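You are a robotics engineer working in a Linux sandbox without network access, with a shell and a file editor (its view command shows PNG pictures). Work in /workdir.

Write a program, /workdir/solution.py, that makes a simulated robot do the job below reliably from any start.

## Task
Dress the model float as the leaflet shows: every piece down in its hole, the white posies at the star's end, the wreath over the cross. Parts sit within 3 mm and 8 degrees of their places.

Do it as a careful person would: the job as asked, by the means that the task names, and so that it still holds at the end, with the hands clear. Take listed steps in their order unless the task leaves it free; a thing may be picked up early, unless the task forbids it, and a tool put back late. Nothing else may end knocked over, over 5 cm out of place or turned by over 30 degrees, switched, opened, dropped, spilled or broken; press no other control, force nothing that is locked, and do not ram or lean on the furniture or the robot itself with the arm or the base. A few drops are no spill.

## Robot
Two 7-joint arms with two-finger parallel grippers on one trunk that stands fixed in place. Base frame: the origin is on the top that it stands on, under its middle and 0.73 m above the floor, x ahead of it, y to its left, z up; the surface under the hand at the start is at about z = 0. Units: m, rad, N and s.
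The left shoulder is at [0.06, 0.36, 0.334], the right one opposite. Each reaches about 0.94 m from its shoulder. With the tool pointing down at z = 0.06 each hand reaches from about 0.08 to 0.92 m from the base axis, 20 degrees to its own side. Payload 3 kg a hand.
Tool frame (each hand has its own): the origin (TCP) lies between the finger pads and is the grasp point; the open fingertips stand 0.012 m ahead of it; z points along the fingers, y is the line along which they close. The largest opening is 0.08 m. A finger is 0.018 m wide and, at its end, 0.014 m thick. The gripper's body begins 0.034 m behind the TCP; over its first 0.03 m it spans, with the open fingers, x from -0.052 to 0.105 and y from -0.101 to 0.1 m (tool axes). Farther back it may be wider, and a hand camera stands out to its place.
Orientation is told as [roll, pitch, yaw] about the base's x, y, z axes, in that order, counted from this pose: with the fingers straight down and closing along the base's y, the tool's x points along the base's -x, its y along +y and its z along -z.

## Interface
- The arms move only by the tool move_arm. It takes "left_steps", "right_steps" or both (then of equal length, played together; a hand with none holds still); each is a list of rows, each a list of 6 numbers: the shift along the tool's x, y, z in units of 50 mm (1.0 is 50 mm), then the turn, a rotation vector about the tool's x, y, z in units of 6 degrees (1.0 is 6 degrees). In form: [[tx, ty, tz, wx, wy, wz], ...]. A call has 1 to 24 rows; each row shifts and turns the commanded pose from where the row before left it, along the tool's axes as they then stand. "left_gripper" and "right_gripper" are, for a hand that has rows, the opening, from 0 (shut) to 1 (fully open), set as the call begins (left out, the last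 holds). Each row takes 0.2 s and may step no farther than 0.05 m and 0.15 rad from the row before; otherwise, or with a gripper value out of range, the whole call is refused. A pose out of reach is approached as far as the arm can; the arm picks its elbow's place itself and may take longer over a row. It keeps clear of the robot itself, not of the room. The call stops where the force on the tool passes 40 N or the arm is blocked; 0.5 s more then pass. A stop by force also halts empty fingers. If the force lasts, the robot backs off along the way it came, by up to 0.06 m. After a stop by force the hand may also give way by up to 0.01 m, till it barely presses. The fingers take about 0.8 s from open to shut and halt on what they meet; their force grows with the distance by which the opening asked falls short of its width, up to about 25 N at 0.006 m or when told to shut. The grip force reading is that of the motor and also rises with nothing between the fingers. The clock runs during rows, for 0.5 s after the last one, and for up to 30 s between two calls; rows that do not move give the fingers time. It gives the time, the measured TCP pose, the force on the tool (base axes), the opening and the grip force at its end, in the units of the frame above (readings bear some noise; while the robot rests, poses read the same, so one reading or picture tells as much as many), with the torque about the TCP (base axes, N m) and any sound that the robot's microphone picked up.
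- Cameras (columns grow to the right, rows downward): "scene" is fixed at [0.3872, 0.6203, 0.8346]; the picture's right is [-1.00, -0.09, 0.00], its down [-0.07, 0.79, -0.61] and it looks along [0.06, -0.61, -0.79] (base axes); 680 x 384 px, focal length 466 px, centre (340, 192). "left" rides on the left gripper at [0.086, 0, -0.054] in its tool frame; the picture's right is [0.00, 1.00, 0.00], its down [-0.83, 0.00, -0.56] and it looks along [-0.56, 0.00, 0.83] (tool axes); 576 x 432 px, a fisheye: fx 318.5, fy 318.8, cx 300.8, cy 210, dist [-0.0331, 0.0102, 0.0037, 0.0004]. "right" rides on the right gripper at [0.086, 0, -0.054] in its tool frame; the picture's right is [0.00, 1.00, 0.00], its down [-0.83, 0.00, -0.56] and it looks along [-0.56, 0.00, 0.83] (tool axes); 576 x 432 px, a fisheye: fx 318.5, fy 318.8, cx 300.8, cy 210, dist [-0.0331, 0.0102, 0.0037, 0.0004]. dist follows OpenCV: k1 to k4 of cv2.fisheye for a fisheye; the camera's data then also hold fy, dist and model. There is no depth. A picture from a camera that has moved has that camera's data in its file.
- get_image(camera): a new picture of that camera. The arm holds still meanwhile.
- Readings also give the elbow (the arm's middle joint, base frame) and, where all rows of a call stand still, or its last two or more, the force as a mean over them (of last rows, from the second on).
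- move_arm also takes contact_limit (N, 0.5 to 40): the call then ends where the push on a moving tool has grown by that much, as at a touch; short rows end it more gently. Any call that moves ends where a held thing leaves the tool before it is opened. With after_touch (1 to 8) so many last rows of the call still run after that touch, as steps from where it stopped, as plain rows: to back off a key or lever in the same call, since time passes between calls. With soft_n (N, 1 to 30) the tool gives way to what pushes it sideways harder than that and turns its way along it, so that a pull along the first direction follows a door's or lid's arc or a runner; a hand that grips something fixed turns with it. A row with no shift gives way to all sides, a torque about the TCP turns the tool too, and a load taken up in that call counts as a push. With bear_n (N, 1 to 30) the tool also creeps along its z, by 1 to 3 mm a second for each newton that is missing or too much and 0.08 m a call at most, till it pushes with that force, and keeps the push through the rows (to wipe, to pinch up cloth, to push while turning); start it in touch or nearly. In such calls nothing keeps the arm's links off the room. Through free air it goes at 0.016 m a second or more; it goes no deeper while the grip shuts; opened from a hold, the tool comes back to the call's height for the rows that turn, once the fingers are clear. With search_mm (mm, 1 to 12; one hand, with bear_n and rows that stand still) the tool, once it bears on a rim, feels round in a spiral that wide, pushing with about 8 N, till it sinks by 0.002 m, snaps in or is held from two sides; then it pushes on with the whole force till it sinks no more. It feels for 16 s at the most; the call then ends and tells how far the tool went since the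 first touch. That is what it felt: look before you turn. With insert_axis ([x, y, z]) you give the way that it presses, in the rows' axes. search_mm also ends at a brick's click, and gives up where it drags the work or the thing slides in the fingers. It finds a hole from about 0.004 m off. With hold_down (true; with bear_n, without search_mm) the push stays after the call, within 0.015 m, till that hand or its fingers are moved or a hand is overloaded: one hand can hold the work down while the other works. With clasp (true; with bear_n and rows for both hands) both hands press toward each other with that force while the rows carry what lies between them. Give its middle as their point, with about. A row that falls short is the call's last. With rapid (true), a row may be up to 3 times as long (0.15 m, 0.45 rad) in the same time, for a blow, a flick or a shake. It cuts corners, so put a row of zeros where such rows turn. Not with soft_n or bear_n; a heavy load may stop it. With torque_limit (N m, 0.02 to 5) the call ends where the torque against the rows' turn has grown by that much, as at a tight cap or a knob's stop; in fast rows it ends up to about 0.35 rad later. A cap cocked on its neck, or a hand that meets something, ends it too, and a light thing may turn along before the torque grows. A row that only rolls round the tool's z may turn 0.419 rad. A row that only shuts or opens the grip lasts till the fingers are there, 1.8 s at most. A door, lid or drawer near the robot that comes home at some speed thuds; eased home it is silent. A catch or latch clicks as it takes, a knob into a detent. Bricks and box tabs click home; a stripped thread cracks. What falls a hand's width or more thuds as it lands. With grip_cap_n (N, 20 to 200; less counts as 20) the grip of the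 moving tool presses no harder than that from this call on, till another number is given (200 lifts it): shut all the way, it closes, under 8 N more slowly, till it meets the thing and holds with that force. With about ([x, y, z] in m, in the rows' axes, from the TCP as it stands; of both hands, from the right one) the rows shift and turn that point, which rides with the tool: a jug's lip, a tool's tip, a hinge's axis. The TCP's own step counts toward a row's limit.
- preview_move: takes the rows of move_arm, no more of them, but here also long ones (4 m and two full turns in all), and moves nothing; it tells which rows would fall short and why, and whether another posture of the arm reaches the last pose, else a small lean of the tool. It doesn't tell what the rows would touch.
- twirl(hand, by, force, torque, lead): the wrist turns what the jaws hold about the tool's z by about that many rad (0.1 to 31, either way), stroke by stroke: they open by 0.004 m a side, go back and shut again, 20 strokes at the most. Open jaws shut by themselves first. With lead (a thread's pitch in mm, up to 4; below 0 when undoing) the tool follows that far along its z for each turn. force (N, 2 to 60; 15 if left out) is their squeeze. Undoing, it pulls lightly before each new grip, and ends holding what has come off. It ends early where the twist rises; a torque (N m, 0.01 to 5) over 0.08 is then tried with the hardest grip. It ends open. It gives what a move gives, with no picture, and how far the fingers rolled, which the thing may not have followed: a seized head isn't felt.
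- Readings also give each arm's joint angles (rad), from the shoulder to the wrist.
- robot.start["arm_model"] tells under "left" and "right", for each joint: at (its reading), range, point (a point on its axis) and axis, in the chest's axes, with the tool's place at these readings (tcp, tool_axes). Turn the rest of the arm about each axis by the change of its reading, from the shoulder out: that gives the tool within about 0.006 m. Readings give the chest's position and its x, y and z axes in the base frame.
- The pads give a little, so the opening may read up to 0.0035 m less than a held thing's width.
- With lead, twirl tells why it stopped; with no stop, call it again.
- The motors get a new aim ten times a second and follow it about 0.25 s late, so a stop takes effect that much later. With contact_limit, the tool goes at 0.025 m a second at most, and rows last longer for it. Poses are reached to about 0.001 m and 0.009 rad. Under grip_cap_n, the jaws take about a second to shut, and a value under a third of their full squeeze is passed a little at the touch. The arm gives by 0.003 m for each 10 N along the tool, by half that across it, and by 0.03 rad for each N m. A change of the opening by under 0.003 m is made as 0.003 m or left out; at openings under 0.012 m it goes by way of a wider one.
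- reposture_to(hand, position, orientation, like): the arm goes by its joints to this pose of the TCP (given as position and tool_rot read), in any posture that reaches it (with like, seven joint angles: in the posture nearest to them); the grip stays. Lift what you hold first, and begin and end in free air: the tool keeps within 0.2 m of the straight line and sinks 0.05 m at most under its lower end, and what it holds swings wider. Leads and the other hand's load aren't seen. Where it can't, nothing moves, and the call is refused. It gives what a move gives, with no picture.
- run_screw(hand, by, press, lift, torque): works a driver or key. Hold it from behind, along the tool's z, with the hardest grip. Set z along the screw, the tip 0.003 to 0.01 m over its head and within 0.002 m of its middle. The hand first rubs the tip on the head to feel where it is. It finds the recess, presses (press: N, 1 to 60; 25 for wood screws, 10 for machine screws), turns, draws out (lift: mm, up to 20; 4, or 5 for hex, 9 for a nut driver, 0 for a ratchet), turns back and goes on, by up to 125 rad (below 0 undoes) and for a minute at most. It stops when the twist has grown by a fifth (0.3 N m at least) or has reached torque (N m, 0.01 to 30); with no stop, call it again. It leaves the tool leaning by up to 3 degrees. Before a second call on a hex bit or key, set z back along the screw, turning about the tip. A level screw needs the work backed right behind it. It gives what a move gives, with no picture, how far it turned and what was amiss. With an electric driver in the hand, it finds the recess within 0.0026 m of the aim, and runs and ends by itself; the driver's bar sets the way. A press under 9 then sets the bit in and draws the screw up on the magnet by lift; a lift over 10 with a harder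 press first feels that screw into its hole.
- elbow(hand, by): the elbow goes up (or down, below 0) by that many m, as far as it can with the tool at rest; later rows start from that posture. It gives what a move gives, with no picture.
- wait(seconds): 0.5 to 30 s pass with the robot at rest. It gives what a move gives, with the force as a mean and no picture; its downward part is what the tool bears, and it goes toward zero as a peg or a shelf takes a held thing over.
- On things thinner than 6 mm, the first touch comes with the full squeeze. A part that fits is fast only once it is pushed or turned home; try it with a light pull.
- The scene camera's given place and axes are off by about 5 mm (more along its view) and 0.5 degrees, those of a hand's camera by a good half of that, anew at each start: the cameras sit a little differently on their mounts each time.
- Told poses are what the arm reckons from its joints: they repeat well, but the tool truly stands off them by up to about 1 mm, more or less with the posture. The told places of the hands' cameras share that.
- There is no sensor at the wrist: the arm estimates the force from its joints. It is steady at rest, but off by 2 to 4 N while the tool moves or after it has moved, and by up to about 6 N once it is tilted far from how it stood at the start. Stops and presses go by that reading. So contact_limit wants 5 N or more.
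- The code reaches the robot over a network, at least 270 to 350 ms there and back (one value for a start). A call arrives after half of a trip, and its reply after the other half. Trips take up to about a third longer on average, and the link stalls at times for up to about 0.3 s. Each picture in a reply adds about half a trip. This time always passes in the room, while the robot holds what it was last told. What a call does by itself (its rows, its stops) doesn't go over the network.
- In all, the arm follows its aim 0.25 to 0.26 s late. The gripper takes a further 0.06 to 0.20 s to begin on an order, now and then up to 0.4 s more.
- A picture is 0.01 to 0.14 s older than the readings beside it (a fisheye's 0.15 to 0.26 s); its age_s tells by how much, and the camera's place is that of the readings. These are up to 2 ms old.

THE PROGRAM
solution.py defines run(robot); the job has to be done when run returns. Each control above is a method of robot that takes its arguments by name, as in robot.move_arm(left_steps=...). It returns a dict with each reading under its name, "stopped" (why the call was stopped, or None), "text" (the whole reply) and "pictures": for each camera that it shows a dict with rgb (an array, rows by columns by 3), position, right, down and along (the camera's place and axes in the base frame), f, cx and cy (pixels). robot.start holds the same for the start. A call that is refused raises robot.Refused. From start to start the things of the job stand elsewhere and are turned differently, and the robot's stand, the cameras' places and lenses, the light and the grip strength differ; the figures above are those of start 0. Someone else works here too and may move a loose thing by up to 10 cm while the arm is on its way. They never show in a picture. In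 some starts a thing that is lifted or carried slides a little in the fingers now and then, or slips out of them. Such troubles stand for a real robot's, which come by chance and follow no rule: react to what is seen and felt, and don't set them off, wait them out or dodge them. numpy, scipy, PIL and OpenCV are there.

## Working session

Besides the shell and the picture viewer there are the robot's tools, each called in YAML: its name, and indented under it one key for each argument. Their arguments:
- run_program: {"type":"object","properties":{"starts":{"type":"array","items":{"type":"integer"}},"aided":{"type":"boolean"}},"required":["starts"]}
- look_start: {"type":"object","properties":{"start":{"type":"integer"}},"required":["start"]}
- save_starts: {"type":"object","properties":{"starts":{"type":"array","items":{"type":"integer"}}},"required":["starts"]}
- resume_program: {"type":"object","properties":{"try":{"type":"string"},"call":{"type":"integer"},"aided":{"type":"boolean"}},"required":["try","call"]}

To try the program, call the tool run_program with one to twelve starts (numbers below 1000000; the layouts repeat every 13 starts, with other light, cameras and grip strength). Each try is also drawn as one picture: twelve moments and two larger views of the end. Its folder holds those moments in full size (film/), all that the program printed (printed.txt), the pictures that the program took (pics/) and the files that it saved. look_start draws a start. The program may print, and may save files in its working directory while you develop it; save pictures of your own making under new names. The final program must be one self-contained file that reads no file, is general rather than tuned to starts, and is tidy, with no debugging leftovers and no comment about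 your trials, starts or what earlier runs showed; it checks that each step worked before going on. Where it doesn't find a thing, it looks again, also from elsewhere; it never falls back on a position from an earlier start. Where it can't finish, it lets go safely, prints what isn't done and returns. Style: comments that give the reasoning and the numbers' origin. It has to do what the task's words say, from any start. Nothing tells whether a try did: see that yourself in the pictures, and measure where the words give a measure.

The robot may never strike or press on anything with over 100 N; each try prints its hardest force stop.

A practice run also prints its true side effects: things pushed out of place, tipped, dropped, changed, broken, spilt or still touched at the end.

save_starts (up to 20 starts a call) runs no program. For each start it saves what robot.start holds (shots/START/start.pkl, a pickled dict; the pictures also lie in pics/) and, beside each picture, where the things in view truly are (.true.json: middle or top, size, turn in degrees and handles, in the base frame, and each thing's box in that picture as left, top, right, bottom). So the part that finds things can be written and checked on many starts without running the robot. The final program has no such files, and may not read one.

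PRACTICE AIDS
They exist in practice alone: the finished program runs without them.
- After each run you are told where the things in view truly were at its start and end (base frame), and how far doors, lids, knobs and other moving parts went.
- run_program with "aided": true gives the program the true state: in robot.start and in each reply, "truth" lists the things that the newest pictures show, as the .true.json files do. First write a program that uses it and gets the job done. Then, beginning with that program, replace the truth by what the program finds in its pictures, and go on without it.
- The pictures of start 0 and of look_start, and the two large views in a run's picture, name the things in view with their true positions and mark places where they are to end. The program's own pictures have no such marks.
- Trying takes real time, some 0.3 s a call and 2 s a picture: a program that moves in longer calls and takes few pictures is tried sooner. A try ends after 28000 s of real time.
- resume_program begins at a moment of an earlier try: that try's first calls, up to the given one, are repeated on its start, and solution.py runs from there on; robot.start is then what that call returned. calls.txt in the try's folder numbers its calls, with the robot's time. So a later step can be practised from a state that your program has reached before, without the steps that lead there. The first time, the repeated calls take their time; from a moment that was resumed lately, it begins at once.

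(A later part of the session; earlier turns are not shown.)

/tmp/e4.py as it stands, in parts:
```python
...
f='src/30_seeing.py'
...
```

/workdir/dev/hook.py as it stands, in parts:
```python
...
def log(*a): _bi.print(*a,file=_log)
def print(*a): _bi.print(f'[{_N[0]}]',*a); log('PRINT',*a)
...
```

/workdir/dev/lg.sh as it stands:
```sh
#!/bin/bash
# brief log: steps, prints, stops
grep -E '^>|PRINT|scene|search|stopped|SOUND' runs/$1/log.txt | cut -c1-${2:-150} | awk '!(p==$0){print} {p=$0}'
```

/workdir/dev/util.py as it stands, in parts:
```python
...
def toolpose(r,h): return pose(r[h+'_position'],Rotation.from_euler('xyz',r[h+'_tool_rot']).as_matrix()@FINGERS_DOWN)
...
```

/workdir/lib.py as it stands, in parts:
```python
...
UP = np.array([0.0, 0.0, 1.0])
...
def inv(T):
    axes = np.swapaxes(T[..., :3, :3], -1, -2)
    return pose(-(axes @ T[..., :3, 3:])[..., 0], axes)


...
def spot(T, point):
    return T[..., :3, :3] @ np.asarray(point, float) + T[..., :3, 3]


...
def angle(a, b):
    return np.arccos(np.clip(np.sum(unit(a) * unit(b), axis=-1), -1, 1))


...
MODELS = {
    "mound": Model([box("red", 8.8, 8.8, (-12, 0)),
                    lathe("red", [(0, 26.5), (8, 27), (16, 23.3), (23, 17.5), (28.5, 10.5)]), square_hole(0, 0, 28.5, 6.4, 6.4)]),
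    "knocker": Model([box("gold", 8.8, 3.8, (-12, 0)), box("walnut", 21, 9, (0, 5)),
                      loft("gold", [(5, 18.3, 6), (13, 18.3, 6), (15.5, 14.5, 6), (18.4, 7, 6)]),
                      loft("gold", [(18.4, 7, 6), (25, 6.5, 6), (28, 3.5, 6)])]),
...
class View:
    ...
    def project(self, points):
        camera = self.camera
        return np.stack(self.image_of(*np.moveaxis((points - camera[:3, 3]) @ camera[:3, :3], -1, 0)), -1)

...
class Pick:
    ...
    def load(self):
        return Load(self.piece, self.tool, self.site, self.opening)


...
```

View /workdir/pics/a.png

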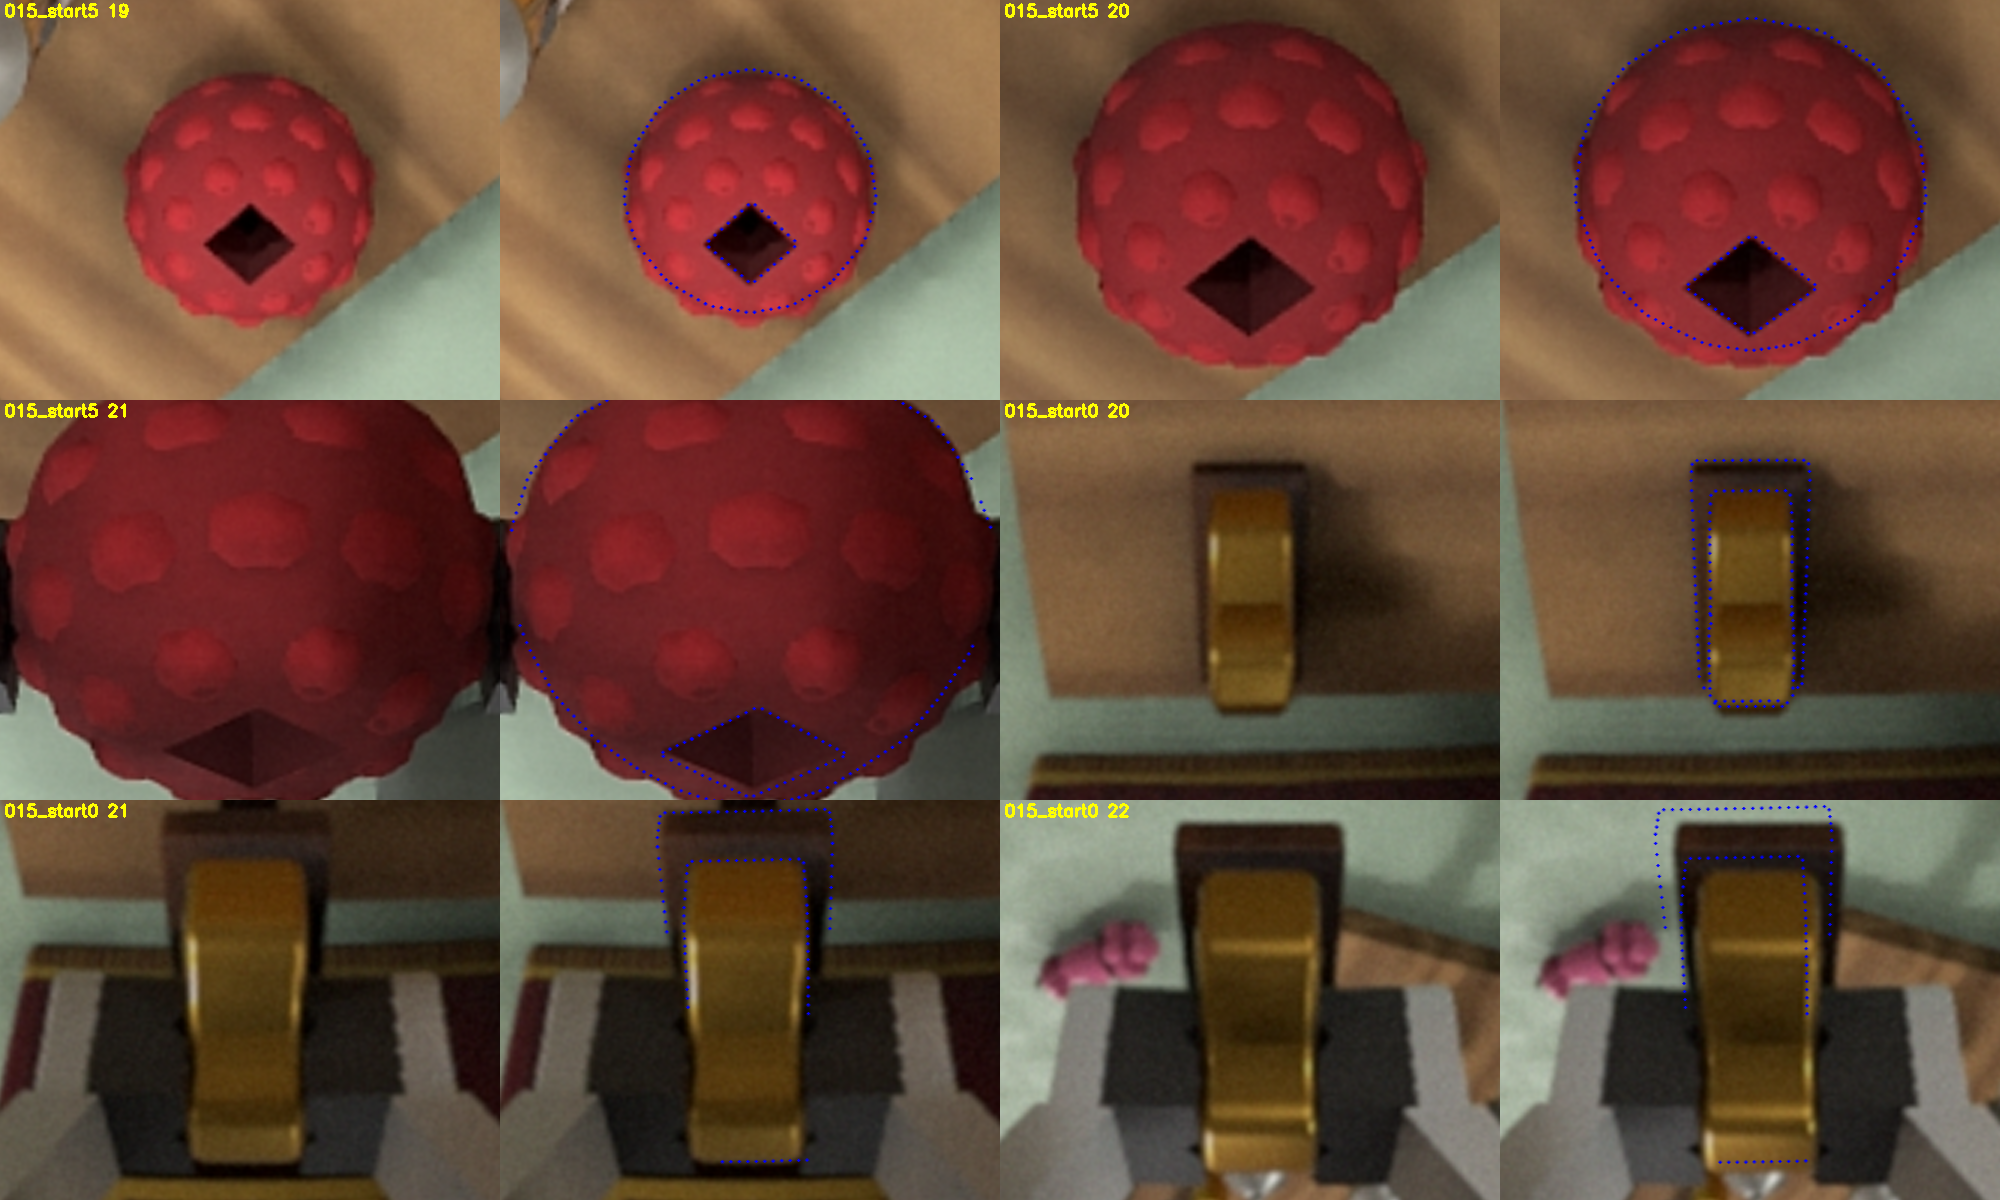

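```bash
cd /workdir; export OMP_NUM_THREADS=1 OPENBLAS_NUM_THREADS=1; cat > dev/h2.py <<'E'
from dev.util import *
import sys
NAME={v:k for k,v in KIND.items()}
out=[]
for run in sorted(glob.glob('runs/015_*'))+['runs/011_start7']:
    run=run[5:]; fs=sorted(glob.glob(f'runs/{run}/v*.pkl'),key=lambda f:int(f.split('/v')[-1][:-4])); P=[load(f) for f in fs]
    last={}
    for n,p in enumerate(P):
        h=p['side']
        if not p.get('load'): last.pop(h,None); continue
        k,T,G=p['load']; tool=toolpose(p['reading'],h)
        if h not in last or last[h]['kind']!=k: last[h]=dict(run=run,kind=k,h=h,prior=G,rows=[]); out.append(last[h])
        c=spot(tool@T,MODELS[k].centre)
        tr=[t for t in p['truth'] or [] if t['name']==NAME.get(k) and np.linalg.norm(c-t['centre'])<.03]
        if tr: last[h]['rows'].append((n+1,tool,tr[0],p['reading'][h+'_width'],p['reading']['t']))
pickle.dump(out,open('/tmp/carries.pkl','wb'))
for c in out:
    if not c['rows']: continue
    m=MODELS[c['kind']]; s=f"{c['run'][4:]} {c['kind'][:9]:9} {c['h'][0]} v{c['rows'][0][0]} pitch{np.degrees(angle(c['prior'][:3,2],-UP)):.0f}"; prev=None
    for n,tool,t,w,tt in c['rows']:
        d=(spot(inv(tool),t['centre'])-spot(c['prior'],m.centre))*1e3; dt=t['tilt']-np.degrees(angle((tool@c['prior'])[:3,2],UP))
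        if prev is None or np.linalg.norm(d-prev)>2.5: s+=f" |{n}: {d[0]:.1f} {d[1]:.1f} {d[2]:.1f} t{dt:.0f}"; prev=d
    print(s[:200],f"({len(c['rows'])})")
E
python -m dev.h2
```

```text
start0 knocker   r v21 pitch0 |21: 1.6 -0.3 -1.0 t-0 (2)
start0 knocker   r v28 pitch10 |28: -0.4 -0.2 -1.2 t-0 (1)
start0 candlesti r v287 pitch0 |287: 2.6 -0.7 0.5 t-0 (5)
start0 candlesti r v295 pitch0 |295: 1.8 -0.5 -0.6 t-0 (5)
start0 candlesti r v303 pitch0 |303: 2.5 -0.5 0.2 t-0 (9)
start0 white pos r v323 pitch0 |323: -0.4 -0.2 -0.8 t1 (5)
start0 pink posy r v331 pitch0 |331: 1.3 -0.2 -0.8 t-0 (5)
start0 white pos r v339 pitch0 |339: 1.7 0.1 -0.9 t-0 (11)
start0 pink posy r v359 pitch105 |359: 1.4 -0.6 0.5 t-0 (2)
start0 pink posy l v363 pitch0 |363: -0.7 0.3 1.2 t0 |401: -1.4 -1.8 -0.4 t-1 |448: -0.7 -4.1 -1.4 t2 |538: -3.4 -4.2 -2.9 t4 |544: -7.2 -4.9 -2.4 t3 |547: -9.7 -5.0 -3.2 t6 |584: -16.0 -5.2 -2.6 t3 (142)
start0 lantern   r v647 pitch0 |647: 1.1 0.6 -0.8 t1 (5)
start0 lantern   r v655 pitch0 |655: -0.8 0.8 -0.0 t-0 (5)
start10 knocker   r v46 pitch90 |46: -1.3 0.3 -0.5 t-1 (2)
start10 knocker   l v50 pitch0 |50: 1.4 -0.1 0.4 t0 |68: -0.8 -0.6 2.3 t-3 |173: -1.5 -0.1 5.7 t-4 |185: -3.1 0.1 8.5 t-8 |201: -6.9 -0.5 13.7 t-16 |206: -9.5 -0.5 14.4 t-18 (146)
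start10 pink posy r v336 pitch0 |336: 1.2 -0.4 -1.1 t1 (5)
start10 white pos r v344 pitch0 |344: 0.3 -0.3 -0.6 t1 (5)
start10 white pos r v352 pitch90 |352: -0.7 -0.1 -0.6 t-0 (2)
start10 white pos l v356 pitch12 |356: -0.5 -0.8 0.8 t2 (4)
start10 pink posy r v374 pitch90 |374: -1.1 0.9 -0.2 t-0 (2)
start10 pink posy r v383 pitch51 |383: 0.3 0.4 1.2 t-4 (5)
start10 white pos r v419 pitch105 |419: -0.4 0.5 -0.5 t-0 (2)
start10 white pos l v423 pitch12 |423: -0.5 0.2 0.4 t0 |449: 1.7 3.0 0.0 t8 |466: -1.3 3.9 -0.2 t14 |489: -4.2 3.6 0.0 t15 |490: -5.5 5.2 -1.4 t17 |494: -8.0 5.0 -1.4 t19 (47)
start10 lantern   r v599 pitch0 |599: 0.4 -0.4 -0.3 t1 (5)
start10 lantern   r v617 pitch30 |617: -2.7 0.4 2.0 t1 (5)
start10 candlesti r v1420 pitch0 |1420: -0.3 -0.9 -0.5 t-0 (5)
start10 candlesti r v1428 pitch0 |1428: -0.9 -0.3 0.0 t1 (5)
start10 candlesti r v1436 pitch0 |1436: 0.7 -0.1 0.3 t-0 (5)
start12 knocker   r v153 pitch96 |153: -1.0 0.9 -0.1 t-1 (2)
start12 knocker   l v157 pitch12 |157: 2.0 0.0 -0.5 t1 |436: -0.6 -0.1 -0.8 t2 |1013: -3.3 -0.6 0.0 t-2 (617)
start2 knocker   r v136 pitch90 |136: -0.9 -0.7 0.4 t-1 (2)
start2 knocker   l v140 pitch0 |140: 0.1 0.1 0.8 t1 (2)
start2 candlesti r v153 pitch0 |153: 0.8 -0.7 0.1 t1 (5)
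start2 candlesti r v161 pitch0 |161: 0.2 -0.0 0.7 t1 (5)
start2 candlesti r v169 pitch0 |169: -0.1 -0.3 -0.3 t-0 (5)
start5 candlesti r v158 pitch0 |158: -2.3 0.8 0.2 t-0 (5)
start5 candlesti r v166 pitch0 |166: -2.1 0.6 -0.3 t-0 (5)
start5 candlesti r v174 pitch0 |174: -1.6 0.2 0.2 t-0 (5)
start5 pink posy r v190 pitch0 |190: -1.5 0.0 -0.4 t1 (5)
start5 white pos r v198 pitch0 |198: -1.2 -0.0 -0.8 t-0 (5)
start5 white pos r v206 pitch50 |206: -0.4 0.4 -1.1 t-0 (5)
start5 pink posy r v214 pitch90 |214: 0.2 0.1 -0.1 t-0 (2)
start5 pink posy l v218 pitch12 |218: -1.2 -0.8 -0.5 t5 (2)
start5 pink posy r v225 pitch69 |225: -0.4 0.2 -0.2 t-0 (3)
start5 pink posy l v230 pitch12 |230: 0.7 -0.6 -0.6 t1 (2)
start5 pink posy r v237 pitch75 |237: 1.7 -0.3 -0.1 t-0 (2)
start5 pink posy l v241 pitch12 |241: 0.0 -0.1 -0.4 t-0 (2)
start5 pink posy r v248 pitch75 |248: 1.7 -0.0 -1.5 t-0 (2)
start5 pink posy r v257 pitch88 |257: -0.5 -0.2 -0.1 t-2 (2)
start5 pink posy l v261 pitch0 |261: -0.9 0.8 -0.7 t1 (2)
start5 pink posy r v268 pitch75 |268: 1.8 -0.6 -1.8 t-0 (2)
start5 pink posy l v272 pitch12 |272: -1.0 0.6 0.2 t-0 (2)
start5 pink posy r v279 pitch50 |279: 0.7 0.5 0.0 t-0 (5)
start5 lantern   r v287 pitch0 |287: 1.0 -0.0 -0.0 t1 (5)
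start5 lantern   r v295 pitch0 |295: -1.1 0.4 0.7 t-0 (5)
start7 knocker   r v21 pitch0 |21: 1.8 0.1 -0.9 t1 (5)
start7 candlesti r v29 pitch0 |29: 1.1 -0.9 0.2 t1 (5)
start7 candlesti r v37 pitch0 |37: 2.3 0.2 -0.5 t-0 (5)
start7 pink posy r v45 pitch0 |45: 2.2 0.0 -0.0 t1 (5)
start7 pink posy l v53 pitch20 |53: -1.2 -0.1 -1.0 t1 (5)
start7 white pos l v61 pitch40 |61: -0.7 0.3 -1.9 t-0 (5)
start7 lantern   r v101 pitch0 |101: -0.8 -1.1 4.1 t-1 |112: 2.1 -0.4 2.7 t3 |149: 0.5 -1.1 0.9 t-1 (31)
start7 lantern   r v153 pitch0 |153: 1.7 -0.2 -0.3 t-0 (5)
```

```bash
cd /workdir; for s in 0 2 5 10 12; do echo == $s; awk '/^> (take|hand_over|seat|lay_down|survey)/{st=$0} /^      load/{ld=$2" "$3} /^    \[[0-9]+\] t/{ if($0~/held thing left/){print substr(st,1,30),"|",ld,"| prev",substr(prev,5,62),"\n        ->",substr($0,5,190)} prev=$0 }' runs/015_start$s/log.txt | sed -E 's/ q \[[^]]*\]//; s/stopped in //; s/: the held.*//'; done
```

```text
== 0
> seat right knocker@[   0. -1 | knocker [-3. | prev [108] t221 r move n6 [ 490.1 -473.8   65.3] q [-0.2  0.3 -0.1  
        -> [111] t224 r move n24 [ 489.8 -473.5  272.1] F [ 2.  1. -1.] w0.0 row 6 (right hand)
> take <mound [ 529. -438.   2 | mound [-0.4 | prev [595] t1488 r move n1 grip=0.0 [ 529.  -439.7   28.3] q [-0.7  
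        -> [596] t1490 r move n6 [ 529.5 -439.6   59.1] F [2. 2. 3.] w20.2 row 6 (right hand)
> survey | mound [-1.1 | prev [702] t1703 r move n22 [ 551.1 -477.9  128.3] q [-0.   0.3 -0. 
        -> [705] t1710 r move n24 [ 424.3 -516.2  381.3] F [1. 2. 0.] w0.0 row 23 (right hand)
> survey | mound [ | prev [1049] t2464 l move n22 [468.1 -15.6 316.9] q [ 0.1  0.5  0.7  
        -> [1052] t2467 l move n16 [454.3 -15.3 339. ] F [ 0.  3. -1.] w0.0 row 4 (left hand)
> survey | pink posy | prev [2275] t4678 r move n14 grip=1.0 [447.6 -25.4 296.1] q [ 0.1 - 
        -> [2278] t4690 r move n18 [447.6 -25.4 295.9] F [ 1. -3. -1.] w80.1 row 1 (left hand)
== 2
== 5
> lay_down right | mound [ | prev [121] t250 r move n6 [ 467.5 -482.5   56.2] q [-0.6  0.3  0.2  
        -> [124] t255 r move n24 [ 467.8 -482.4  235.3] F [0. 0. 1.] w0.0 row 6 (right hand)
> take <mound [ 466. -627.   2 | mound [ | prev [173] t381 r move n1 grip=0.0 [ 472.1 -625.2   29.4] q [-0.5   
        -> [174] t383 r move n6 [ 471.8 -625.3   58.7] F [-0.  0.  0.] w32.0 row 6 (right hand)
> seat right mound@[0. 0.]  | mound [ | prev [248] t540 r move n8 [381.2 -46.6 222.3] q [ 0.2 -0.1  0.5  2. 
        -> [251] t546 r move n8 [384.4 -37.3 155.3] F [-1.  0. -0.] w18.0 row 8 (right hand)
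> survey | mound [ | prev [287] t606 r move n20 [462.1  25.  331.7] q [ 0.3  0.5  0.5  1 
        -> [290] t611 r move n14 [444.3 -38.3 332.7] F [-0. -2. -1.] w0.0 row 14 (right hand)
> take <mound [ 491. -124.   2 | mound [ | prev [349] t730 r move n4 cont=6 [ 497.4 -132.6   37.7] q [0.1 0.5  
        -> [350] t732 r move n1 grip=0.0 [ 501.9 -136.5   39.2] F [ 1.  0. -1.] w0.0 row 1 (right hand)
== 10
> survey | knocker [-12.1 | prev [1163] t2638 l move n16 [227.5 169.4 338. ] q [-0.1 -0.8  0.8  
        -> [1166] t2641 l move n14 [376.1 334.2 375.7] F [ 2.  0. -1.] w0.0 row 7 (left hand)
> survey | white posy | prev [1297] t2885 l move n14 [447.2 -37.5 338.7] q [ 0.3  0.5  0.7  
        -> [1300] t2889 l move n16 [431.2 -11.9 362.3] F [ 1.  3. -2.] w0.0 row 9 (left hand)
> survey | white posy | prev [1847] t3973 l move n24 [323.3 112.  519.4] q [-1.1 -0.1  1.8  
        -> [1849] t3976 l move n19 [317.3 268.  653.1] F [ 3.  0. -1.] w0.0 row 10 (left hand)
> take <mound [ 488. -498.   2 | mound [-3.6 | prev [4651] t9572 r move n1 grip=0.0 [ 487.9 -498.    28.6] q [-0.6 
        -> [4652] t9574 r move n5 [ 487.7 -498.2   58.2] F [ 0.  1. -2.] w37.8 row 5 (right hand)
> seat right mound@[0. 0.]  | mound [-7.9 | prev [5145] t10712 r move n6 [ 682.5 -318.5   59.7] q [ 0.2  0.7 -0 
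        -> [5148] t10714 r move n24 [ 682.4 -318.5   68.4] F [ 0.  2. -0.] w0.0 row 1 (right hand)
== 12
```

```bash
cd /workdir; dev/lg.sh 015_start2 170 | head -60; dev/lg.sh 015_start12 150 | head -60
```

```text
> survey
> tune right 
> tune left 
  scene float [400. -35.] 149.9 boards 2 seated 0 missing {} odd ['white posy[ 684. -296.   12.]', 'pink posy[ 658. -347.   12.]', 'lantern[114. 218.  15.]FREE', 'candles
> take <mound [155.  95.  28.] right head14 m9.0 tilt0 op61 sk0 ptilt0> 
> lay_down right
    [92] t204 r move n2 cont=6 [ 511.5 -419.7   26.1] q [-0.   0.4 -0.1  2.5  0.3  0.3  1.1] F [ 0. -0.  2.] w53.1 stopped in row 2 (right hand): TOUCH  
> search [ 510. -420.   23.] 
  searched: missing {} ['mound[ 512. -421.   22.]FREE 0.88']
> take <mound [ 512. -421.   22.] right head14 m9.0 tilt1 op61 sk0 ptilt1> 
> lay_down right
    [132] t281 r move n2 cont=6 [ 508.1 -421.2   27.5] q [-0.2  0.4  0.   2.5 -0.   0.2 -2.8] F [-0. -1.  1.] w52.8 stopped in row 2 (right hand): TOUCH  
> search [ 510. -420.   23.] 
  searched: missing {} ['mound[ 509. -423.   22.]FREE 0.88']
> take <mound [ 509. -423.   22.] right head14 m9.0 tilt1 op61 sk0 ptilt1> 
> lay_down right
    [172] t365 r move n2 cont=6 [ 529.  -421.4   27.3] q [-0.6  0.5  0.4  2.4 -0.8  0.3 -1.6] F [ 0. -0.  2.] w52.5 stopped in row 2 (right hand): TOUCH  
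> search [ 531. -421.   24.] 
  searched: missing {} ['mound[ 531. -424.   21.]FREE 0.88']
> take <mound [ 531. -424.   21.] right head14 m9.0 tilt1 op61 sk0 ptilt1> 
> lay_down right
    [216] t455 r move n1 cont=6 [ 532.1 -420.    27. ] q [-0.9  0.6  0.6  2.4 -0.7  0.5  0.9] F [ 0. -1.  1.] w53.1 stopped in row 1 (right hand): TOUCH  
> search [ 530. -420.   23.] 
  searched: missing {} ['mound[ 530. -420.   21.]FREE 0.88']
> take <mound [ 530. -420.   21.] right head14 m9.0 tilt1 op61 sk0 ptilt1> 
> lay_down right
    [256] t534 r move n2 cont=6 [ 530.6 -439.9   27.5] q [-0.5  0.5  0.3  2.4 -0.3  0.2  1.9] F [ 1. -1.  0.] w52.8 stopped in row 2 (right hand): TOUCH  
> search [ 530. -439.   24.] 
  searched: missing {} ['mound[ 532. -440.   22.]FREE 0.88']
> take <mound [ 532. -440.   22.] right head14 m9.0 tilt1 op61 sk0 ptilt1> 
> lay_down right
> search [ 510. -460.   22.] 
  searched: missing {} ['mound[ 510. -461.   21.]FREE 0.89']
> take <mound [ 510. -461.   21.] right head14 m9.0 tilt1 op61 sk0 ptilt1> 
> lay_down right
    [334] t691 r move n1 cont=6 [ 488.9 -480.    27.6] q [-0.6  0.4  0.2  2.5 -0.5  0.2 -2.5] F [ 1. -1.  1.] w52.5 stopped in row 1 (right hand): TOUCH  
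> search [ 490. -481.   22.] 
  searched: missing {} ['mound[ 490. -482.   21.]FREE 0.87']
> take <mound [ 490. -482.   21.] right head14 m9.0 tilt1 op61 sk0 ptilt1> 
> lay_down right
    [376] t775 r move n1 cont=6 [ 491.7 -482.    28.6] q [-1.2  0.6  0.7  2.4 -1.1  0.4 -2.1] F [ 1. -2.  2.] w52.8 stopped in row 1 (right hand): TOUCH  
> search [ 490. -480.   24.] 
  searched: missing {} ['mound[ 491. -483.   23.]FREE 0.85']
> take <mound [ 491. -483.   23.] right head14 m9.0 tilt1 op61 sk0 ptilt1> 
> lay_down right
    [424] t878 r move n1 cont=6 [ 489.5 -478.8   27. ] q [-0.8  0.5  0.4  2.5 -0.5  0.3  1.6] F [ 0. -2.  1.] w52.5 stopped in row 1 (right hand): TOUCH  
> search [ 490. -480.   24.] 
  searched: missing {} ['mound[ 489. -478.   22.]FREE 0.86']
> take <mound [ 489. -478.   22.] right head14 m9.0 tilt1 op61 sk0 ptilt1> 
> lay_down right
    [462] t950 r move n1 cont=6 [ 509.7 -458.4   29.5] q [-0.6  0.4  0.3  2.4 -0.3  0.4  0.7] F [ 2. -0.  0.] w52.5 stopped in row 1 (right hand): TOUCH  
> search [ 510. -461.   25.] 
  searched: missing {} ['mound[ 508. -458.   21.]FREE 0.88']
> take <mound [ 508. -458.   21.] right head14 m9.0 tilt1 op61 sk0 ptilt1> 
> lay_down right
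    [498] t1021 r move n1 cont=6 [ 508.1 -460.1   27.5] q [-0.8  0.5  0.4  2.4 -0.8  0.4 -0.4] F [-1. -2.  0.] w52.5 stopped in row 1 (right hand): TOUCH  
> search [ 510. -460.   24.] 
  searched: missing {} ['mound[ 508. -463.   21.]FREE 0.88']
> take <mound [ 508. -463.   21.] right head14 m9.0 tilt1 op61 sk0 ptilt1> 
> lay_down right
> survey
> tune right 
> tune left 
  scene float [456.  10.] -40.9 boards 2 seated 0 missing {} odd ['lantern[120. 203.  14.]FREE', 'white posy[352. 314.  12.]', 'pink posy[ 651. -385. 
> take <mound [169. 104.  28.] right head14 m9.0 tilt0 op61 sk0 ptilt0> 
> lay_down right
    [88] t194 r move n2 cont=6 [ 492.1 -460.2   26. ] q [-0.6  0.4  0.3  2.4 -0.4  0.5  0.7] F [ 2. -0.  0.] w53.2 stopped in row 2 (right hand): TOUC
> search [ 490. -460.   22.] 
  searched: missing {} ['mound[ 487. -460.   21.]FREE 0.83']
> take <mound [ 487. -460.   21.] right head14 m9.0 tilt20 op61 sk0 ptilt0> 
> lay_down right
    [130] t329 r move n1 cont=6 [ 510.  -459.1   28.8] q [-0.2  0.4 -0.   2.4  1.1  0.4  0.7] F [ 1. -0. -1.] w52.6 stopped in row 1 (right hand): TOU
> search [ 511. -460.   24.] 
  searched: missing {} ['mound[ 509. -458.   21.]FREE 0.81']
> take <mound [ 509. -458.   21.] right head14 m9.0 tilt20 op61 sk0 ptilt1> 
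> seat right mound@[0. 0.] 
> lay_down right
    [171] t424 r move n2 cont=6 [ 489.8 -459.4   31.2] q [-0.3  0.4  0.   2.5  0.1  0.4  0. ] F [1. 2. 0.] w52.4 stopped in row 2 (right hand): TOUCH 
> search [ 490. -460.   26.] 
  searched: missing {} ['mound[ 487. -459.   22.]FREE 0.82']
> take <mound [ 487. -459.   22.] right head14 m9.0 tilt20 op61 sk0 ptilt0> 
> lay_down right
    [209] t545 r move n1 cont=6 [ 509.9 -439.3   28.1] q [-0.7  0.5  0.5  2.5  0.9  0.2  1. ] F [ 1. -2. -0.] w53.0 stopped in row 1 (right hand): TOU
> search [ 509. -440.   25.] 
  searched: missing {} ['mound[ 510. -439.   21.]FREE 0.83']
> take <mound [ 510. -439.   21.] right head14 m9.0 tilt20 op61 sk0 ptilt1> 
PRINT Setback: the fingers didn't close on the mound as they should.
> survey
  scene float [455.  10.] -41.5 boards 2 seated 0 missing {} odd ['lantern[120. 204.  15.]FREE', 'white posy[ 658. -298.   12.]', 'white posy[351. 314
> take <mound [ 458. -375.   20.] right head14 m9.0 tilt40 op61 sk0 ptilt0> 
> lay_down right
    [304] t813 r move n1 cont=6 [ 527.7 -440.2   26.2] q [ 0.3  0.5 -0.4  2.3  0.1  0.6  0.2] F [ 0.  2. -0.] w52.9 stopped in row 1 (right hand): TOU
> search [ 530. -440.   23.] 
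  searched: missing {} ['mound[ 528. -441.   24.]FREE 0.82']
> take <mound [ 528. -441.   24.] right head14 m9.0 tilt23 op61 sk0 ptilt27> 
> lay_down right
    [340] t924 r move n1 cont=6 [ 526.3 -440.2   28.6] q [ 0.1  0.5 -0.3  2.2  0.1  0.7 -0.4] F [2. 1. 0.] w52.9 stopped in row 1 (right hand): TOUCH 
> search [ 530. -440.   24.] 
  searched: missing {} ['mound[ 529. -439.   23.]FREE 0.82']
> take <mound [ 529. -439.   23.] right head14 m9.0 tilt23 op61 sk0 ptilt28> 
> lay_down right
    [378] t1041 r move n2 cont=6 [ 528.4 -441.1   29.5] q [-0.1  0.5  0.   2.4  1.7  0.2  0.9] F [ 0. -0. -1.] w52.6 stopped in row 2 (right hand): TO
> search [ 530. -440.   24.] 
  searched: missing {} ['mound[ 531. -440.   21.]FREE 0.83']
> take <mound [ 531. -440.   21.] right head14 m9.0 tilt1 op61 sk0 ptilt1> 
> lay_down right
    [417] t1116 r move n2 cont=6 [ 530.7 -441.5   27.6] q [-0.2  0.4 -0.   2.4  0.3  0.3  1.5] F [-1.  1.  1.] w52.9 stopped in row 2 (right hand): TO
> search [ 531. -440.   23.] 
  searched: missing {} ['mound[ 530. -440.   20.]FREE 0.84']
> take <mound [ 530. -440.   20.] right head14 m9.0 tilt1 op61 sk0 ptilt1> 
> lay_down right
> search [ 531. -440.   23.] 
  searched: missing {} ['mound[ 529. -440.   21.]FREE 0.80']
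> take <mound [ 529. -440.   21.] right head14 m9.0 tilt1 op61 sk0 ptilt1> 
> lay_down right
    [493] t1267 r move n2 cont=6 [ 530.9 -440.4   28.7] q [-0.2  0.4  0.1  2.4  0.2  0.3  1.6] F [-1.  0.  0.] w52.8 stopped in row 2 (right hand): TO
> search [ 530. -440.   25.] 
  searched: missing {} ['mound[ 532. -438.   20.]FREE 0.84']
> take <mound [ 532. -438.   20.] right head14 m9.0 tilt1 op61 sk0 ptilt1> 
> lay_down right
```

```bash
cd /workdir; export OMP_NUM_THREADS=1 OPENBLAS_NUM_THREADS=1; cat > dev/h3.py <<'E'
from dev.util import *
import sys
for run in sys.argv[1:]:
    fs=sorted(glob.glob(f'runs/{run}/v*.pkl'),key=lambda f:int(f.split('/v')[-1][:-4])); ref=None; s=''
    for n,f in enumerate(fs,1):
        p=load(f)
        if not p.get('load') or p['load'][0]!='mound':
            if ref is not None and p['side']==side: print(s[:230]); ref=None
            continue
        v=rv(run,n); g=np.log(v.smooth[:,:,0]+5); g=g-cv2.GaussianBlur(g,(0,0),6)
        if ref is None:
            side=p['side']; G=p['load'][2]; c=v.project(spot(v.tool@G,(0,0,.02))).astype(int); ref=g[c[1]-45:c[1]+25,c[0]-45:c[0]+45]; t0=p['reading']['t']
            s=f"{run} v{n} h{G[2,3]*1e3:.1f} p{np.degrees(angle(G[:3,2],-UP)):.0f} w{v.opening*1e3:.1f} f{p['reading'][side+'_gripper_force']:.0f}:"; continue
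        r=cv2.matchTemplate(g,ref,cv2.TM_CCOEFF_NORMED); _,m,_,l=cv2.minMaxLoc(r)
        s+=f" [t{p['reading']['t']-t0:.0f} {l[0]-c[0]+45},{l[1]-c[1]+45} w{v.opening*1e3:.1f}]" if m>.5 else ' [?]'
E
python -m dev.h3 015_start5 015_start12 015_start0
```

```text
015_start5 v21 h14.7 p0 w53.2 f35: [t18 1,0 w53.2]
015_start5 v30 h13.7 p0 w53.0 f35:
015_start5 v45 h16.3 p19 w32.0 f0: [?]
015_start5 v61 h14.6 p0 w53.0 f36: [t10 1,0 w53.0] [t15 1,0 w53.0] [t18 1,0 w53.0] [t38 1,-1 w53.0] [t45 1,0 w53.0] [t90 3,-63 w16.8] [?] [?] [?] [t110 3,-63 w16.8]
015_start5 v127 h21.4 p28 w51.7 f35: [?] [?] [?] [?] [t82 195,26 w51.7] [?] [?] [?] [?] [?] [?] [?] [?] [?] [?] [?] [?] [?] [t194 31,76 w52.0]
015_start12 v21 h13.9 p0 w53.2 f42: [t15 1,-1 w53.2]
015_start12 v30 h13.7 p21 w52.6 f42: [t12 0,0 w52.6]
015_start12 v39 h14.0 p1 w52.4 f42: [t9 0,0 w52.4] [t20 1,-1 w52.4]
015_start12 v49 h13.4 p20 w53.0 f42: [t8 0,0 w53.0]
015_start12 v72 h9.7 p40 w52.9 f43: [t16 0,0 w52.9]
015_start12 v81 h9.1 p51 w52.9 f41: [t5 0,0 w52.9]
015_start12 v90 h14.9 p21 w52.8 f42: [t7 0,1 w52.8]
015_start12 v99 h14.4 p0 w53.0 f42: [t6 0,0 w52.9]
015_start12 v108 h13.8 p1 w52.5 f42: [t6 -1,1 w52.5]
015_start12 v117 h14.4 p0 w52.8 f42: [t8 0,1 w52.8]
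015_start12 v126 h13.5 p0 w53.0 f42: [t6 2,1 w53.0]
015_start12 v135 h13.2 p1 w52.6 f42: [t8 0,0 w52.6]
015_start12 v144 h14.8 p0 w52.5 f42: [t7 -1,0 w52.5] [t12 -1,0 w52.5] [t15 -1,0 w52.5] [t18 -2,-2 w52.5]
015_start0 v43 h13.7 p0 w52.9 f26: [t17 -1,1 w52.9]
015_start0 v52 h14.4 p1 w52.9 f25: [t6 -1,-10 w52.4]
015_start0 v75 h13.6 p0 w53.2 f25: [t5 1,0 w53.2]
015_start0 v84 h13.3 p20 w53.2 f24: [t6 0,0 w53.2]
015_start0 v93 h13.4 p20 w53.2 f25: [t7 1,0 w53.2]
015_start0 v102 h13.5 p20 w52.9 f25: [t7 0,0 w52.9]
015_start0 v111 h12.9 p20 w52.9 f25: [t7 1,-1 w52.9]
015_start0 v120 h13.5 p20 w52.9 f25: [t8 0,1 w52.9]
015_start0 v129 h13.5 p20 w53.2 f25: [t13 0,0 w53.2]
015_start0 v138 h14.4 p0 w52.6 f24: [t6 0,0 w52.6]
015_start0 v147 h13.7 p1 w20.2 f0: [?]
015_start0 v163 h17.8 p22 w53.2 f25: [t10 -1,0 w53.2]
015_start0 v172 h14.0 p1 w52.6 f25: [t6 0,0 w52.6] [t15 -1,-13 w52.4]
015_start0 v205 h-3.6 p142 w52.9 f24: [?] [?] [?] [?] [?] [?] [?] [?]
015_start0 v222 h17.3 p8 w50.1 f25: [t5 1,0 w50.1] [t12 0,0 w50.1] [t18 1,0 w50.1] [t23 2,0 w50.1] [t28 0,0 w50.1] [t89 0,0 w50.1] [t94 1,0 w50.1] [t101 0,1 w50.1] [t107 1,0 w50.1] [t112 2,0 w50.1] [t117 0,0 w50.1] [t179 0,0 w50.1
```

```bash
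cd /workdir; awk '/^> take <knocker/{f=1} f{print; n++} n>72{exit}' runs/015_start12/log.txt | grep -v 'fit confirm\|measure [^k]' | cut -c1-190
```

```text
> take <knocker [743. -84.   9.] right foot-2 m2.0 tilt5 op50 sk22 ptilt97> 
    [620] t1517 r move n12 grip=1.0 [738.9 -94.1 122.3] q [ 0.1  0.9  0.4  1.3 -0.5  1.2 -0.7] F [-1. -2.  2.] w80.0   
    [621] look right v150
      fit measure knocker n128 s0.65 w0.66 d[ 0.4 -0.1 -0. ] r[ 0.   0.  -0.3] true-err [ 0.  -1.5 -0.5]
  chose  1.8s
PRINT Setback: seen from near by, the knocker can't be got at.
  chose <knocker [743. -84.   9.] right foot-2 m4.5 tilt1 op54 sk30 ptilt97> 2.2s
> take <knocker [743. -84.   9.] right foot-2 m4.5 tilt1 op54 sk30 ptilt97> 
    [623] t1525 r move n8 grip=1.0 [739.7 -93.1 122.4] q [ 0.1  0.9  0.4  1.2 -0.5  1.2 -0.6] F [-0. -1. -2.] w80.0   
    [624] look right v151
      fit measure knocker n124 s0.62 w0.65 d[ 0.  -0.4 -0. ] r[ 0.  -0.   0.3] true-err [ 0.  -1.8 -0.5]
  chose <knocker [743. -85.   9.] right foot-2 m4.5 tilt2 op49 sk22 ptilt97> 1.9s
    [626] t1530 r move n8 grip=0.62 [744.3 -88.7  70.3] q [ 0.   1.   0.5  1.3 -0.5  1.  -0.7] F [-0. -0.  1.] w49.0   
    [627] look right v152
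      fit measure knocker n164 s0.61 w0.61 d[-0.2 -0.1 -0. ] r[ 0.  -0.  -0.5] true-err [-0.2 -1.9 -0.5]
    [628] t1534 r move n4 cont=6 [743.5 -90.6  14.4] q [ 0.1  1.1  0.4  1.3 -0.5  0.9 -0.7] F [0. 0. 0.] w49.0   
    [629] t1536 r move n1 grip=0.0 [743.6 -90.6  14.8] q [ 0.1  1.1  0.4  1.3 -0.5  0.9 -0.7] F [ 1. -0.  0.] w41.7   
    [630] t1538 r move n6 [743.1 -90.   45.2] q [ 0.1  1.   0.5  1.3 -0.5  1.  -0.7] F [ 0. -1. -2.] w41.7   
    [631] look right v153
      fit find_load knocker n174 s0.30 w0.26 d[-0.2 -0.5 -0.3] r[-1.8 -0.5  7.7] true-err [ 0.4 -1.8 -0.4]
      load knocker [-1.6 -1.7  7.5] [-0.93  0.36  0.07] s0.73
> hand_over right  
    [633] t1545 r move n20 [459.3  36.9 250.3] q [-0.4  0.9  1.1  1.8  0.4  1.4 -1. ] F [-1.  2. -1.] w41.6   
    [634] look right v154
      fit find_load knocker n164 s0.82 w0.73 d[ 0.5 -0.4  0.4] r[-0.1  0.  -0. ] true-err [-0.3  2.5  1. ]
      load knocker [-1.6 -1.4  6.8] [-0.93  0.36  0.07] s0.82
    [636] t1551 l move n18 grip=0.24 [454.9 105.2 340.5] q [-0.1 -0.4  0.5  2.5  0.9  0.9  0.8] F [-1.  0. -1.] w18.5   
    [637] look left v155
      fit hand_over knocker n98 s0.74 w0.76 d[ 2.  -1.2 -1.9] r[-0.6 -2.   0.6] true-err [ 1.8  1.2 -1. ]
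    [638] t1555 l move n3 cont=6 [455.7  75.2 292.4] q [-0.1 -0.3  0.6  2.5  1.   0.8  0.8] F [-1.  0. -2.] w18.5   
    [639] look left v156
      fit hand_over knocker n194 s0.76 w0.73 d[ 2.  -1.2 -2. ] r[-1.3 -1.9  0.4] true-err [ 1.8  1.3 -1.2]
    [640] t1558 l move n2 cont=6 [459.3  56.8 263.4] q [-0.1 -0.2  0.6  2.5  1.   0.6  0.7] F [-2.  0. -1.] w18.5   
    [641] t1559 l move n1 grip=0.0 [459.1  57.1 263.3] q [-0.1 -0.2  0.6  2.5  1.   0.6  0.7] F [-3.  1. -1.] w12.0   
    [642] t1560 r move n1 grip=0.67 [459.   36.9 250.3] q [-0.4  0.9  1.1  1.8  0.4  1.4 -1. ] F [1. 2. 1.] w53.6   
    [643] t1562 r move n5 [524.5  -4.5 271.1] q [-0.4  1.   1.   1.6  0.4  1.6 -1. ] F [0. 4. 1.] w53.6   
    [645] t1568 r move n24 [ 448.9 -469.4  392.4] q [-0.9 -0.5  0.6  2.3  0.2  1.4 -0.7] F [-1.  2.  2.] w53.6   
    [647] t1570 r move n3 [ 400.  -520.6  380.2] q [-1.  -0.6  0.4  2.5  0.3  1.3 -0.7] F [ 1. -2. -1.] w53.6   
    [648] t1572 r repo n0 [ 399.7 -520.   379.6] q [-0.4 -0.6 -0.1  2.5 -0.   1.2 -0.4] F [-1.  0.  0.] w53.6   
    [649] look left v157
      fit find_load knocker n126 s0.84 w0.84 d[-0.6 -0.8  1.6] r[-0.4  0.1 -0.3] true-err [0.6 0.3 0.4]
      load knocker [ 6.8 -0.5 22.3] [-0.22  0.   -0.98] s0.84
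> lay_down left
PRINT Setback: there is no room to lay the knocker down.
> survey
    [651] t1585 l move n15 [308.4 301.9 317.6] q [-0.2 -0.6  0.2  2.6  0.2  1.6  0.2] F [-1. -0. -2.] w12.0   
    [652] look left v158
      fit find_load knocker n124 s0.84 w0.85 d[-0.3 -0.5  2.1] r[ 0.2 -0.1 -0.1] true-err [ 1.   0.1 -0.3]
      load knocker [ 6.4 -0.4 21.6] [-0.21 -0.   -0.98] s0.84
    [654] t1589 l move n12 [471.9  54.5 317. ] q [-0.1 -0.   0.5  2.2  0.7  1.2  1.1] F [-1.  0. -3.] w12.0   
    [655] look left v159
      fit find_load knocker n125 s0.84 w0.85 d[ 0.2 -1.   1.5] r[-0.5  0.1  0.3] true-err [ 0.9  0.8 -0.4]
      load knocker [ 6.6 -0.8 22.4] [-0.22  0.01 -0.98] s0.84
    [657] t1596 l move n22 [465.2 -22.3 318. ] q [ 0.2  0.5  0.7  1.5 -0.1  1.8  0.3] F [ 2.  0. -3.] w12.0   
    [658] look left v160
      fit find_load knocker n124 s0.81 w0.81 d[0.2 0.1 1.7] r[-0.8  0.6 -0.3] true-err [ 1.6 -0.1 -0.2]
      load knocker [ 6.   0.1 21.8] [-0.21  0.01 -0.98] s0.81
    [660] t1601 l move n16 [406.7  42.2 318.2] q [ 0.1 -0.1  0.8  2.2 -0.3  1.2 -0.9] F [-1.  1.  1.] w12.0   
    [661] look left v161
      fit find_load knocker n127 s0.80 w0.81 d[1.6 0.7 1.4] r[ 0.7 -0.1  0.4] true-err [ 1.1 -0.4 -0.3]
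      load knocker [ 6.8  1.3 22.4] [-0.22  0.01 -0.98] s0.80
    [663] t1606 l move n14 [149.  113.5 318.6] q [ 0.4 -0.7  0.8  2.5  0.2  1.7 -0.7] F [ 1. -1. -1.] w12.0   
    [664] look left v162
      fit find_load knocker n120 s0.81 w0.82 d[ 0.9 -0.4  1.5] r[-0.7  0.1 -0.5] true-err [ 1.1 -0.8 -0.2]
      load knocker [ 5.6  1.  21.9] [-0.2  -0.01 -0.98] s0.81
    [666] t1610 l move n10 [235.1 177.3 318.1] q [-0.  -0.7  0.7  2.6  0.3  1.7 -0.2] F [ 1. -0. -3.] w12.0   
    [667] look left v163
```

```bash
cd /workdir; for s in 0 10 12; do echo == $s; grep -vE '^      |look (left|right)' runs/015_start$s/log.txt | grep -B7 -A1 -m2 'found no way' | cut -c1-250; done
```

```text
== 0
    [1250] t2822 r move n17 grip=1.0 [241.3 277.3 158.1] q [ 0.9  0.6  0.4  1.7 -0.2  1.   1. ] F [ 2. -0.  0.] w80.1   
  chose <white posy [252. 281.  43.] right head45 m9.0 tilt0 op36 sk0 ptilt0> 1.4s
    [1253] t2827 r move n6 grip=0.45 [252.2 280.7 119.8] q [ 1.   0.7  0.3  1.7 -0.3  0.8  1.1] F [ 1.  0. -0.] w36.1   
    [1255] t2831 r move n4 cont=6 [251.9 280.7  65.2] q [ 1.   0.8  0.3  1.7 -0.3  0.7  1.1] F [ 1. -1.  1.] w36.1   
    [1256] t2832 r move n1 grip=0.0 [251.9 280.6  65. ] q [ 1.   0.8  0.3  1.7 -0.3  0.7  1.1] F [ 1. -1.  1.] w28.0   
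    [1257] t2834 r move n6 [252.1 280.6  94.9] q [ 1.   0.7  0.3  1.7 -0.3  0.8  1.1] F [ 1. -0.  0.] w28.0   
> seat right white posy@[ 83. -46.] 
PRINT Setback: the left arm's order was refused: it found no way there; nothing moved.
> survey
--
    [1389] t3080 l move n14 [478.3  50.4 332.6] q [-0.5  0.   0.9  2.1  0.6  1.3  1.1] F [ 3. -1. -2.] w28.0   
    [1392] t3085 l move n16 [460.6 -27.7 333.2] q [ 0.1  0.6  0.9  1.4 -0.3  1.9  0.3] F [-1.  1. -0.] w28.0   
    [1395] t3090 l move n16 [411.5  44.4 338.1] q [-0.9  0.5  1.9  2.2 -0.7  1.5 -0.7] F [-0. -1.  0.] w28.0   
    [1398] t3097 l move n24 [170.6 210.6 478.6] q [-1.   1.2  2.7  2.4 -0.5  2.2 -0.2] F [ 1. -2. -2.] w28.0   
    [1400] t3099 l move n4 [169.1 209.3 338.3] q [-1.1  1.4  2.6  2.8 -0.6  2.  -0.1] F [-1. -1. -1.] w28.0   
    NOPATH left [169. 209. 338.] [231. 172. 333.]
    [1402] t3101 l move n1 [169.4 209.3 378.1] q [-1.   1.3  2.6  2.7 -0.6  2.1 -0.2] F [-1. -0. -3.] w28.0   
PRINT Setback: the left arm's order was refused: it found no way there; nothing moved.
> survey
== 10
    [716] t1671 l move n14 [464.6  58.5 328.7] q [-0.5 -0.2  0.9  2.3  0.9  1.2  1.2] F [1. 0. 1.] w11.2   
    [719] t1676 l move n17 [468.4 -14.  330.3] q [-0.1  0.6  1.   1.5 -0.2  1.8  0.6] F [-0.  1. -3.] w11.2   
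    [722] t1681 l move n16 [402.8  46.4 334.5] q [-0.9  0.4  1.9  2.1 -0.6  1.5 -0.5] F [ 2.  3. -2.] w11.2   
    [725] t1688 l move n24 [166.5 212.2 402. ] q [-1.   1.3  2.6  2.6 -0.5  2.1 -0.1] F [ 2.  3. -0.] w11.2   
    [727] t1690 l move n2 [165.4 210.4 336.9] q [-1.   1.4  2.5  2.8 -0.6  2.  -0. ] F [2. 4. 0.] w10.9   
    NOPATH left [165. 210. 337.] [238. 185. 334.]
    [729] t1692 l move n1 [165.7 210.8 375. ] q [-1.   1.3  2.6  2.7 -0.5  2.1 -0. ] F [ 3.  3. -2.] w10.9   
PRINT Setback: the left arm's order was refused: it found no way there; nothing moved.
> survey
--
    [740] t1716 l move n22 [464.4 -23.8 326.5] q [-1.6 -0.7  2.   1.4  0.5  2.  -0.2] F [ 1.  1. -2.] w10.9   
    [743] t1723 l move n24 [411.9  46.4 378.4] q [-0.8  0.6  1.9  2.1 -0.8  1.7 -0.5] F [ 2.  3. -1.] w10.9   
    [745] t1725 l move n2 [408.4  44.1 335.3] q [-0.8  0.6  1.9  2.1 -0.8  1.6 -0.5] F [ 1.  3. -1.] w10.9   
    [748] t1732 l move n24 [164.6 211.5 473. ] q [-0.9  1.2  2.7  2.4 -0.4  2.2 -0. ] F [ 1.  2. -0.] w10.9   
    [750] t1734 l move n4 [163.4 210.5 333.4] q [-1.   1.4  2.5  2.8 -0.6  2.   0. ] F [ 2.  3. -1.] w10.9   
    NOPATH left [163. 210. 333.] [234. 176. 336.]
    [752] t1736 l move n1 [163.9 210.2 374.8] q [-1.   1.4  2.6  2.7 -0.5  2.1  0. ] F [ 1.  3. -1.] w10.9   
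PRINT Setback: the left arm's order was refused: it found no way there; nothing moved.
> survey
== 12
    [1072] t2500 l move n16 [414.6  37.7 319. ] q [-1.   0.5  2.   2.2 -0.8  1.3 -0.9] F [-0.  1. -0.] w12.0   
    [1075] t2507 l move n24 [319.3 192.1 470.1] q [-1.2  1.   2.5  2.3 -0.7  2.1 -1.3] F [-1. -1. -1.] w12.0   
    [1077] t2510 l move n7 [291.  217.9 322.8] q [-1.4  1.5  2.3  2.8 -0.9  1.7 -1.4] F [-1. -0. -0.] w12.0   
    [1080] t2517 l move n24 [278.9  83.6 417.5] q [-0.9 -0.1  1.8  1.9 -0.2  2.3 -0.8] F [ 1. -2. -1.] w12.0   
    [1082] t2521 l move n16 [222.9 167.  317. ] q [-1.3  0.8  2.3  2.6 -0.4  1.8  0.4] F [ 0.  0. -2.] w12.0   
    [1085] t2528 l move n24 [449.8 330.7 391.5] q [-1.6  0.4  1.9  2.  -0.3  1.9  0.2] F [ 1. -2. -4.] w12.0   
    [1087] t2532 l move n12 [400.9 520.2 379. ] q [-2.2  1.2  2.2  2.4 -0.8  1.7  0.3] F [-1.  0. -2.] w12.0   
PRINT Setback: the left arm's order was refused: it found no way there; nothing moved.
> survey
--
    [1097] t2553 l move n14 [475.6  52.  320.3] q [-0.9 -0.   1.3  2.1  0.6  1.2  1.1] F [ 0. -2. -3.] w12.0   
    [1100] t2559 l move n18 [462.5 -25.8 317.8] q [-0.   0.7  1.1  1.4 -0.4  1.9  0.4] F [ 1. -0. -3.] w12.0   
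    [1103] t2565 l move n20 [408.4  41.1 317.4] q [-0.7  0.6  1.8  2.2 -0.9  1.6 -0.6] F [-1.  0.  0.] w12.0   
    [1106] t2572 l move n24 [155.  208.9 457.9] q [-1.   1.2  2.7  2.5 -0.4  2.2  0.2] F [-0. -0.  0.] w12.0   
    [1108] t2574 l move n4 [154.8 209.3 318.6] q [-1.1  1.4  2.5  2.8 -0.6  2.   0.2] F [-1.  1. -0.] w12.0   
    NOPATH left [155. 209. 319.] [232. 174. 318.]
    [1110] t2576 l move n1 [155.1 209.1 358.3] q [-1.   1.3  2.6  2.7 -0.5  2.   0.2] F [-1. -0. -0.] w12.0   
PRINT Setback: the left arm's order was refused: it found no way there; nothing moved.
> survey
```

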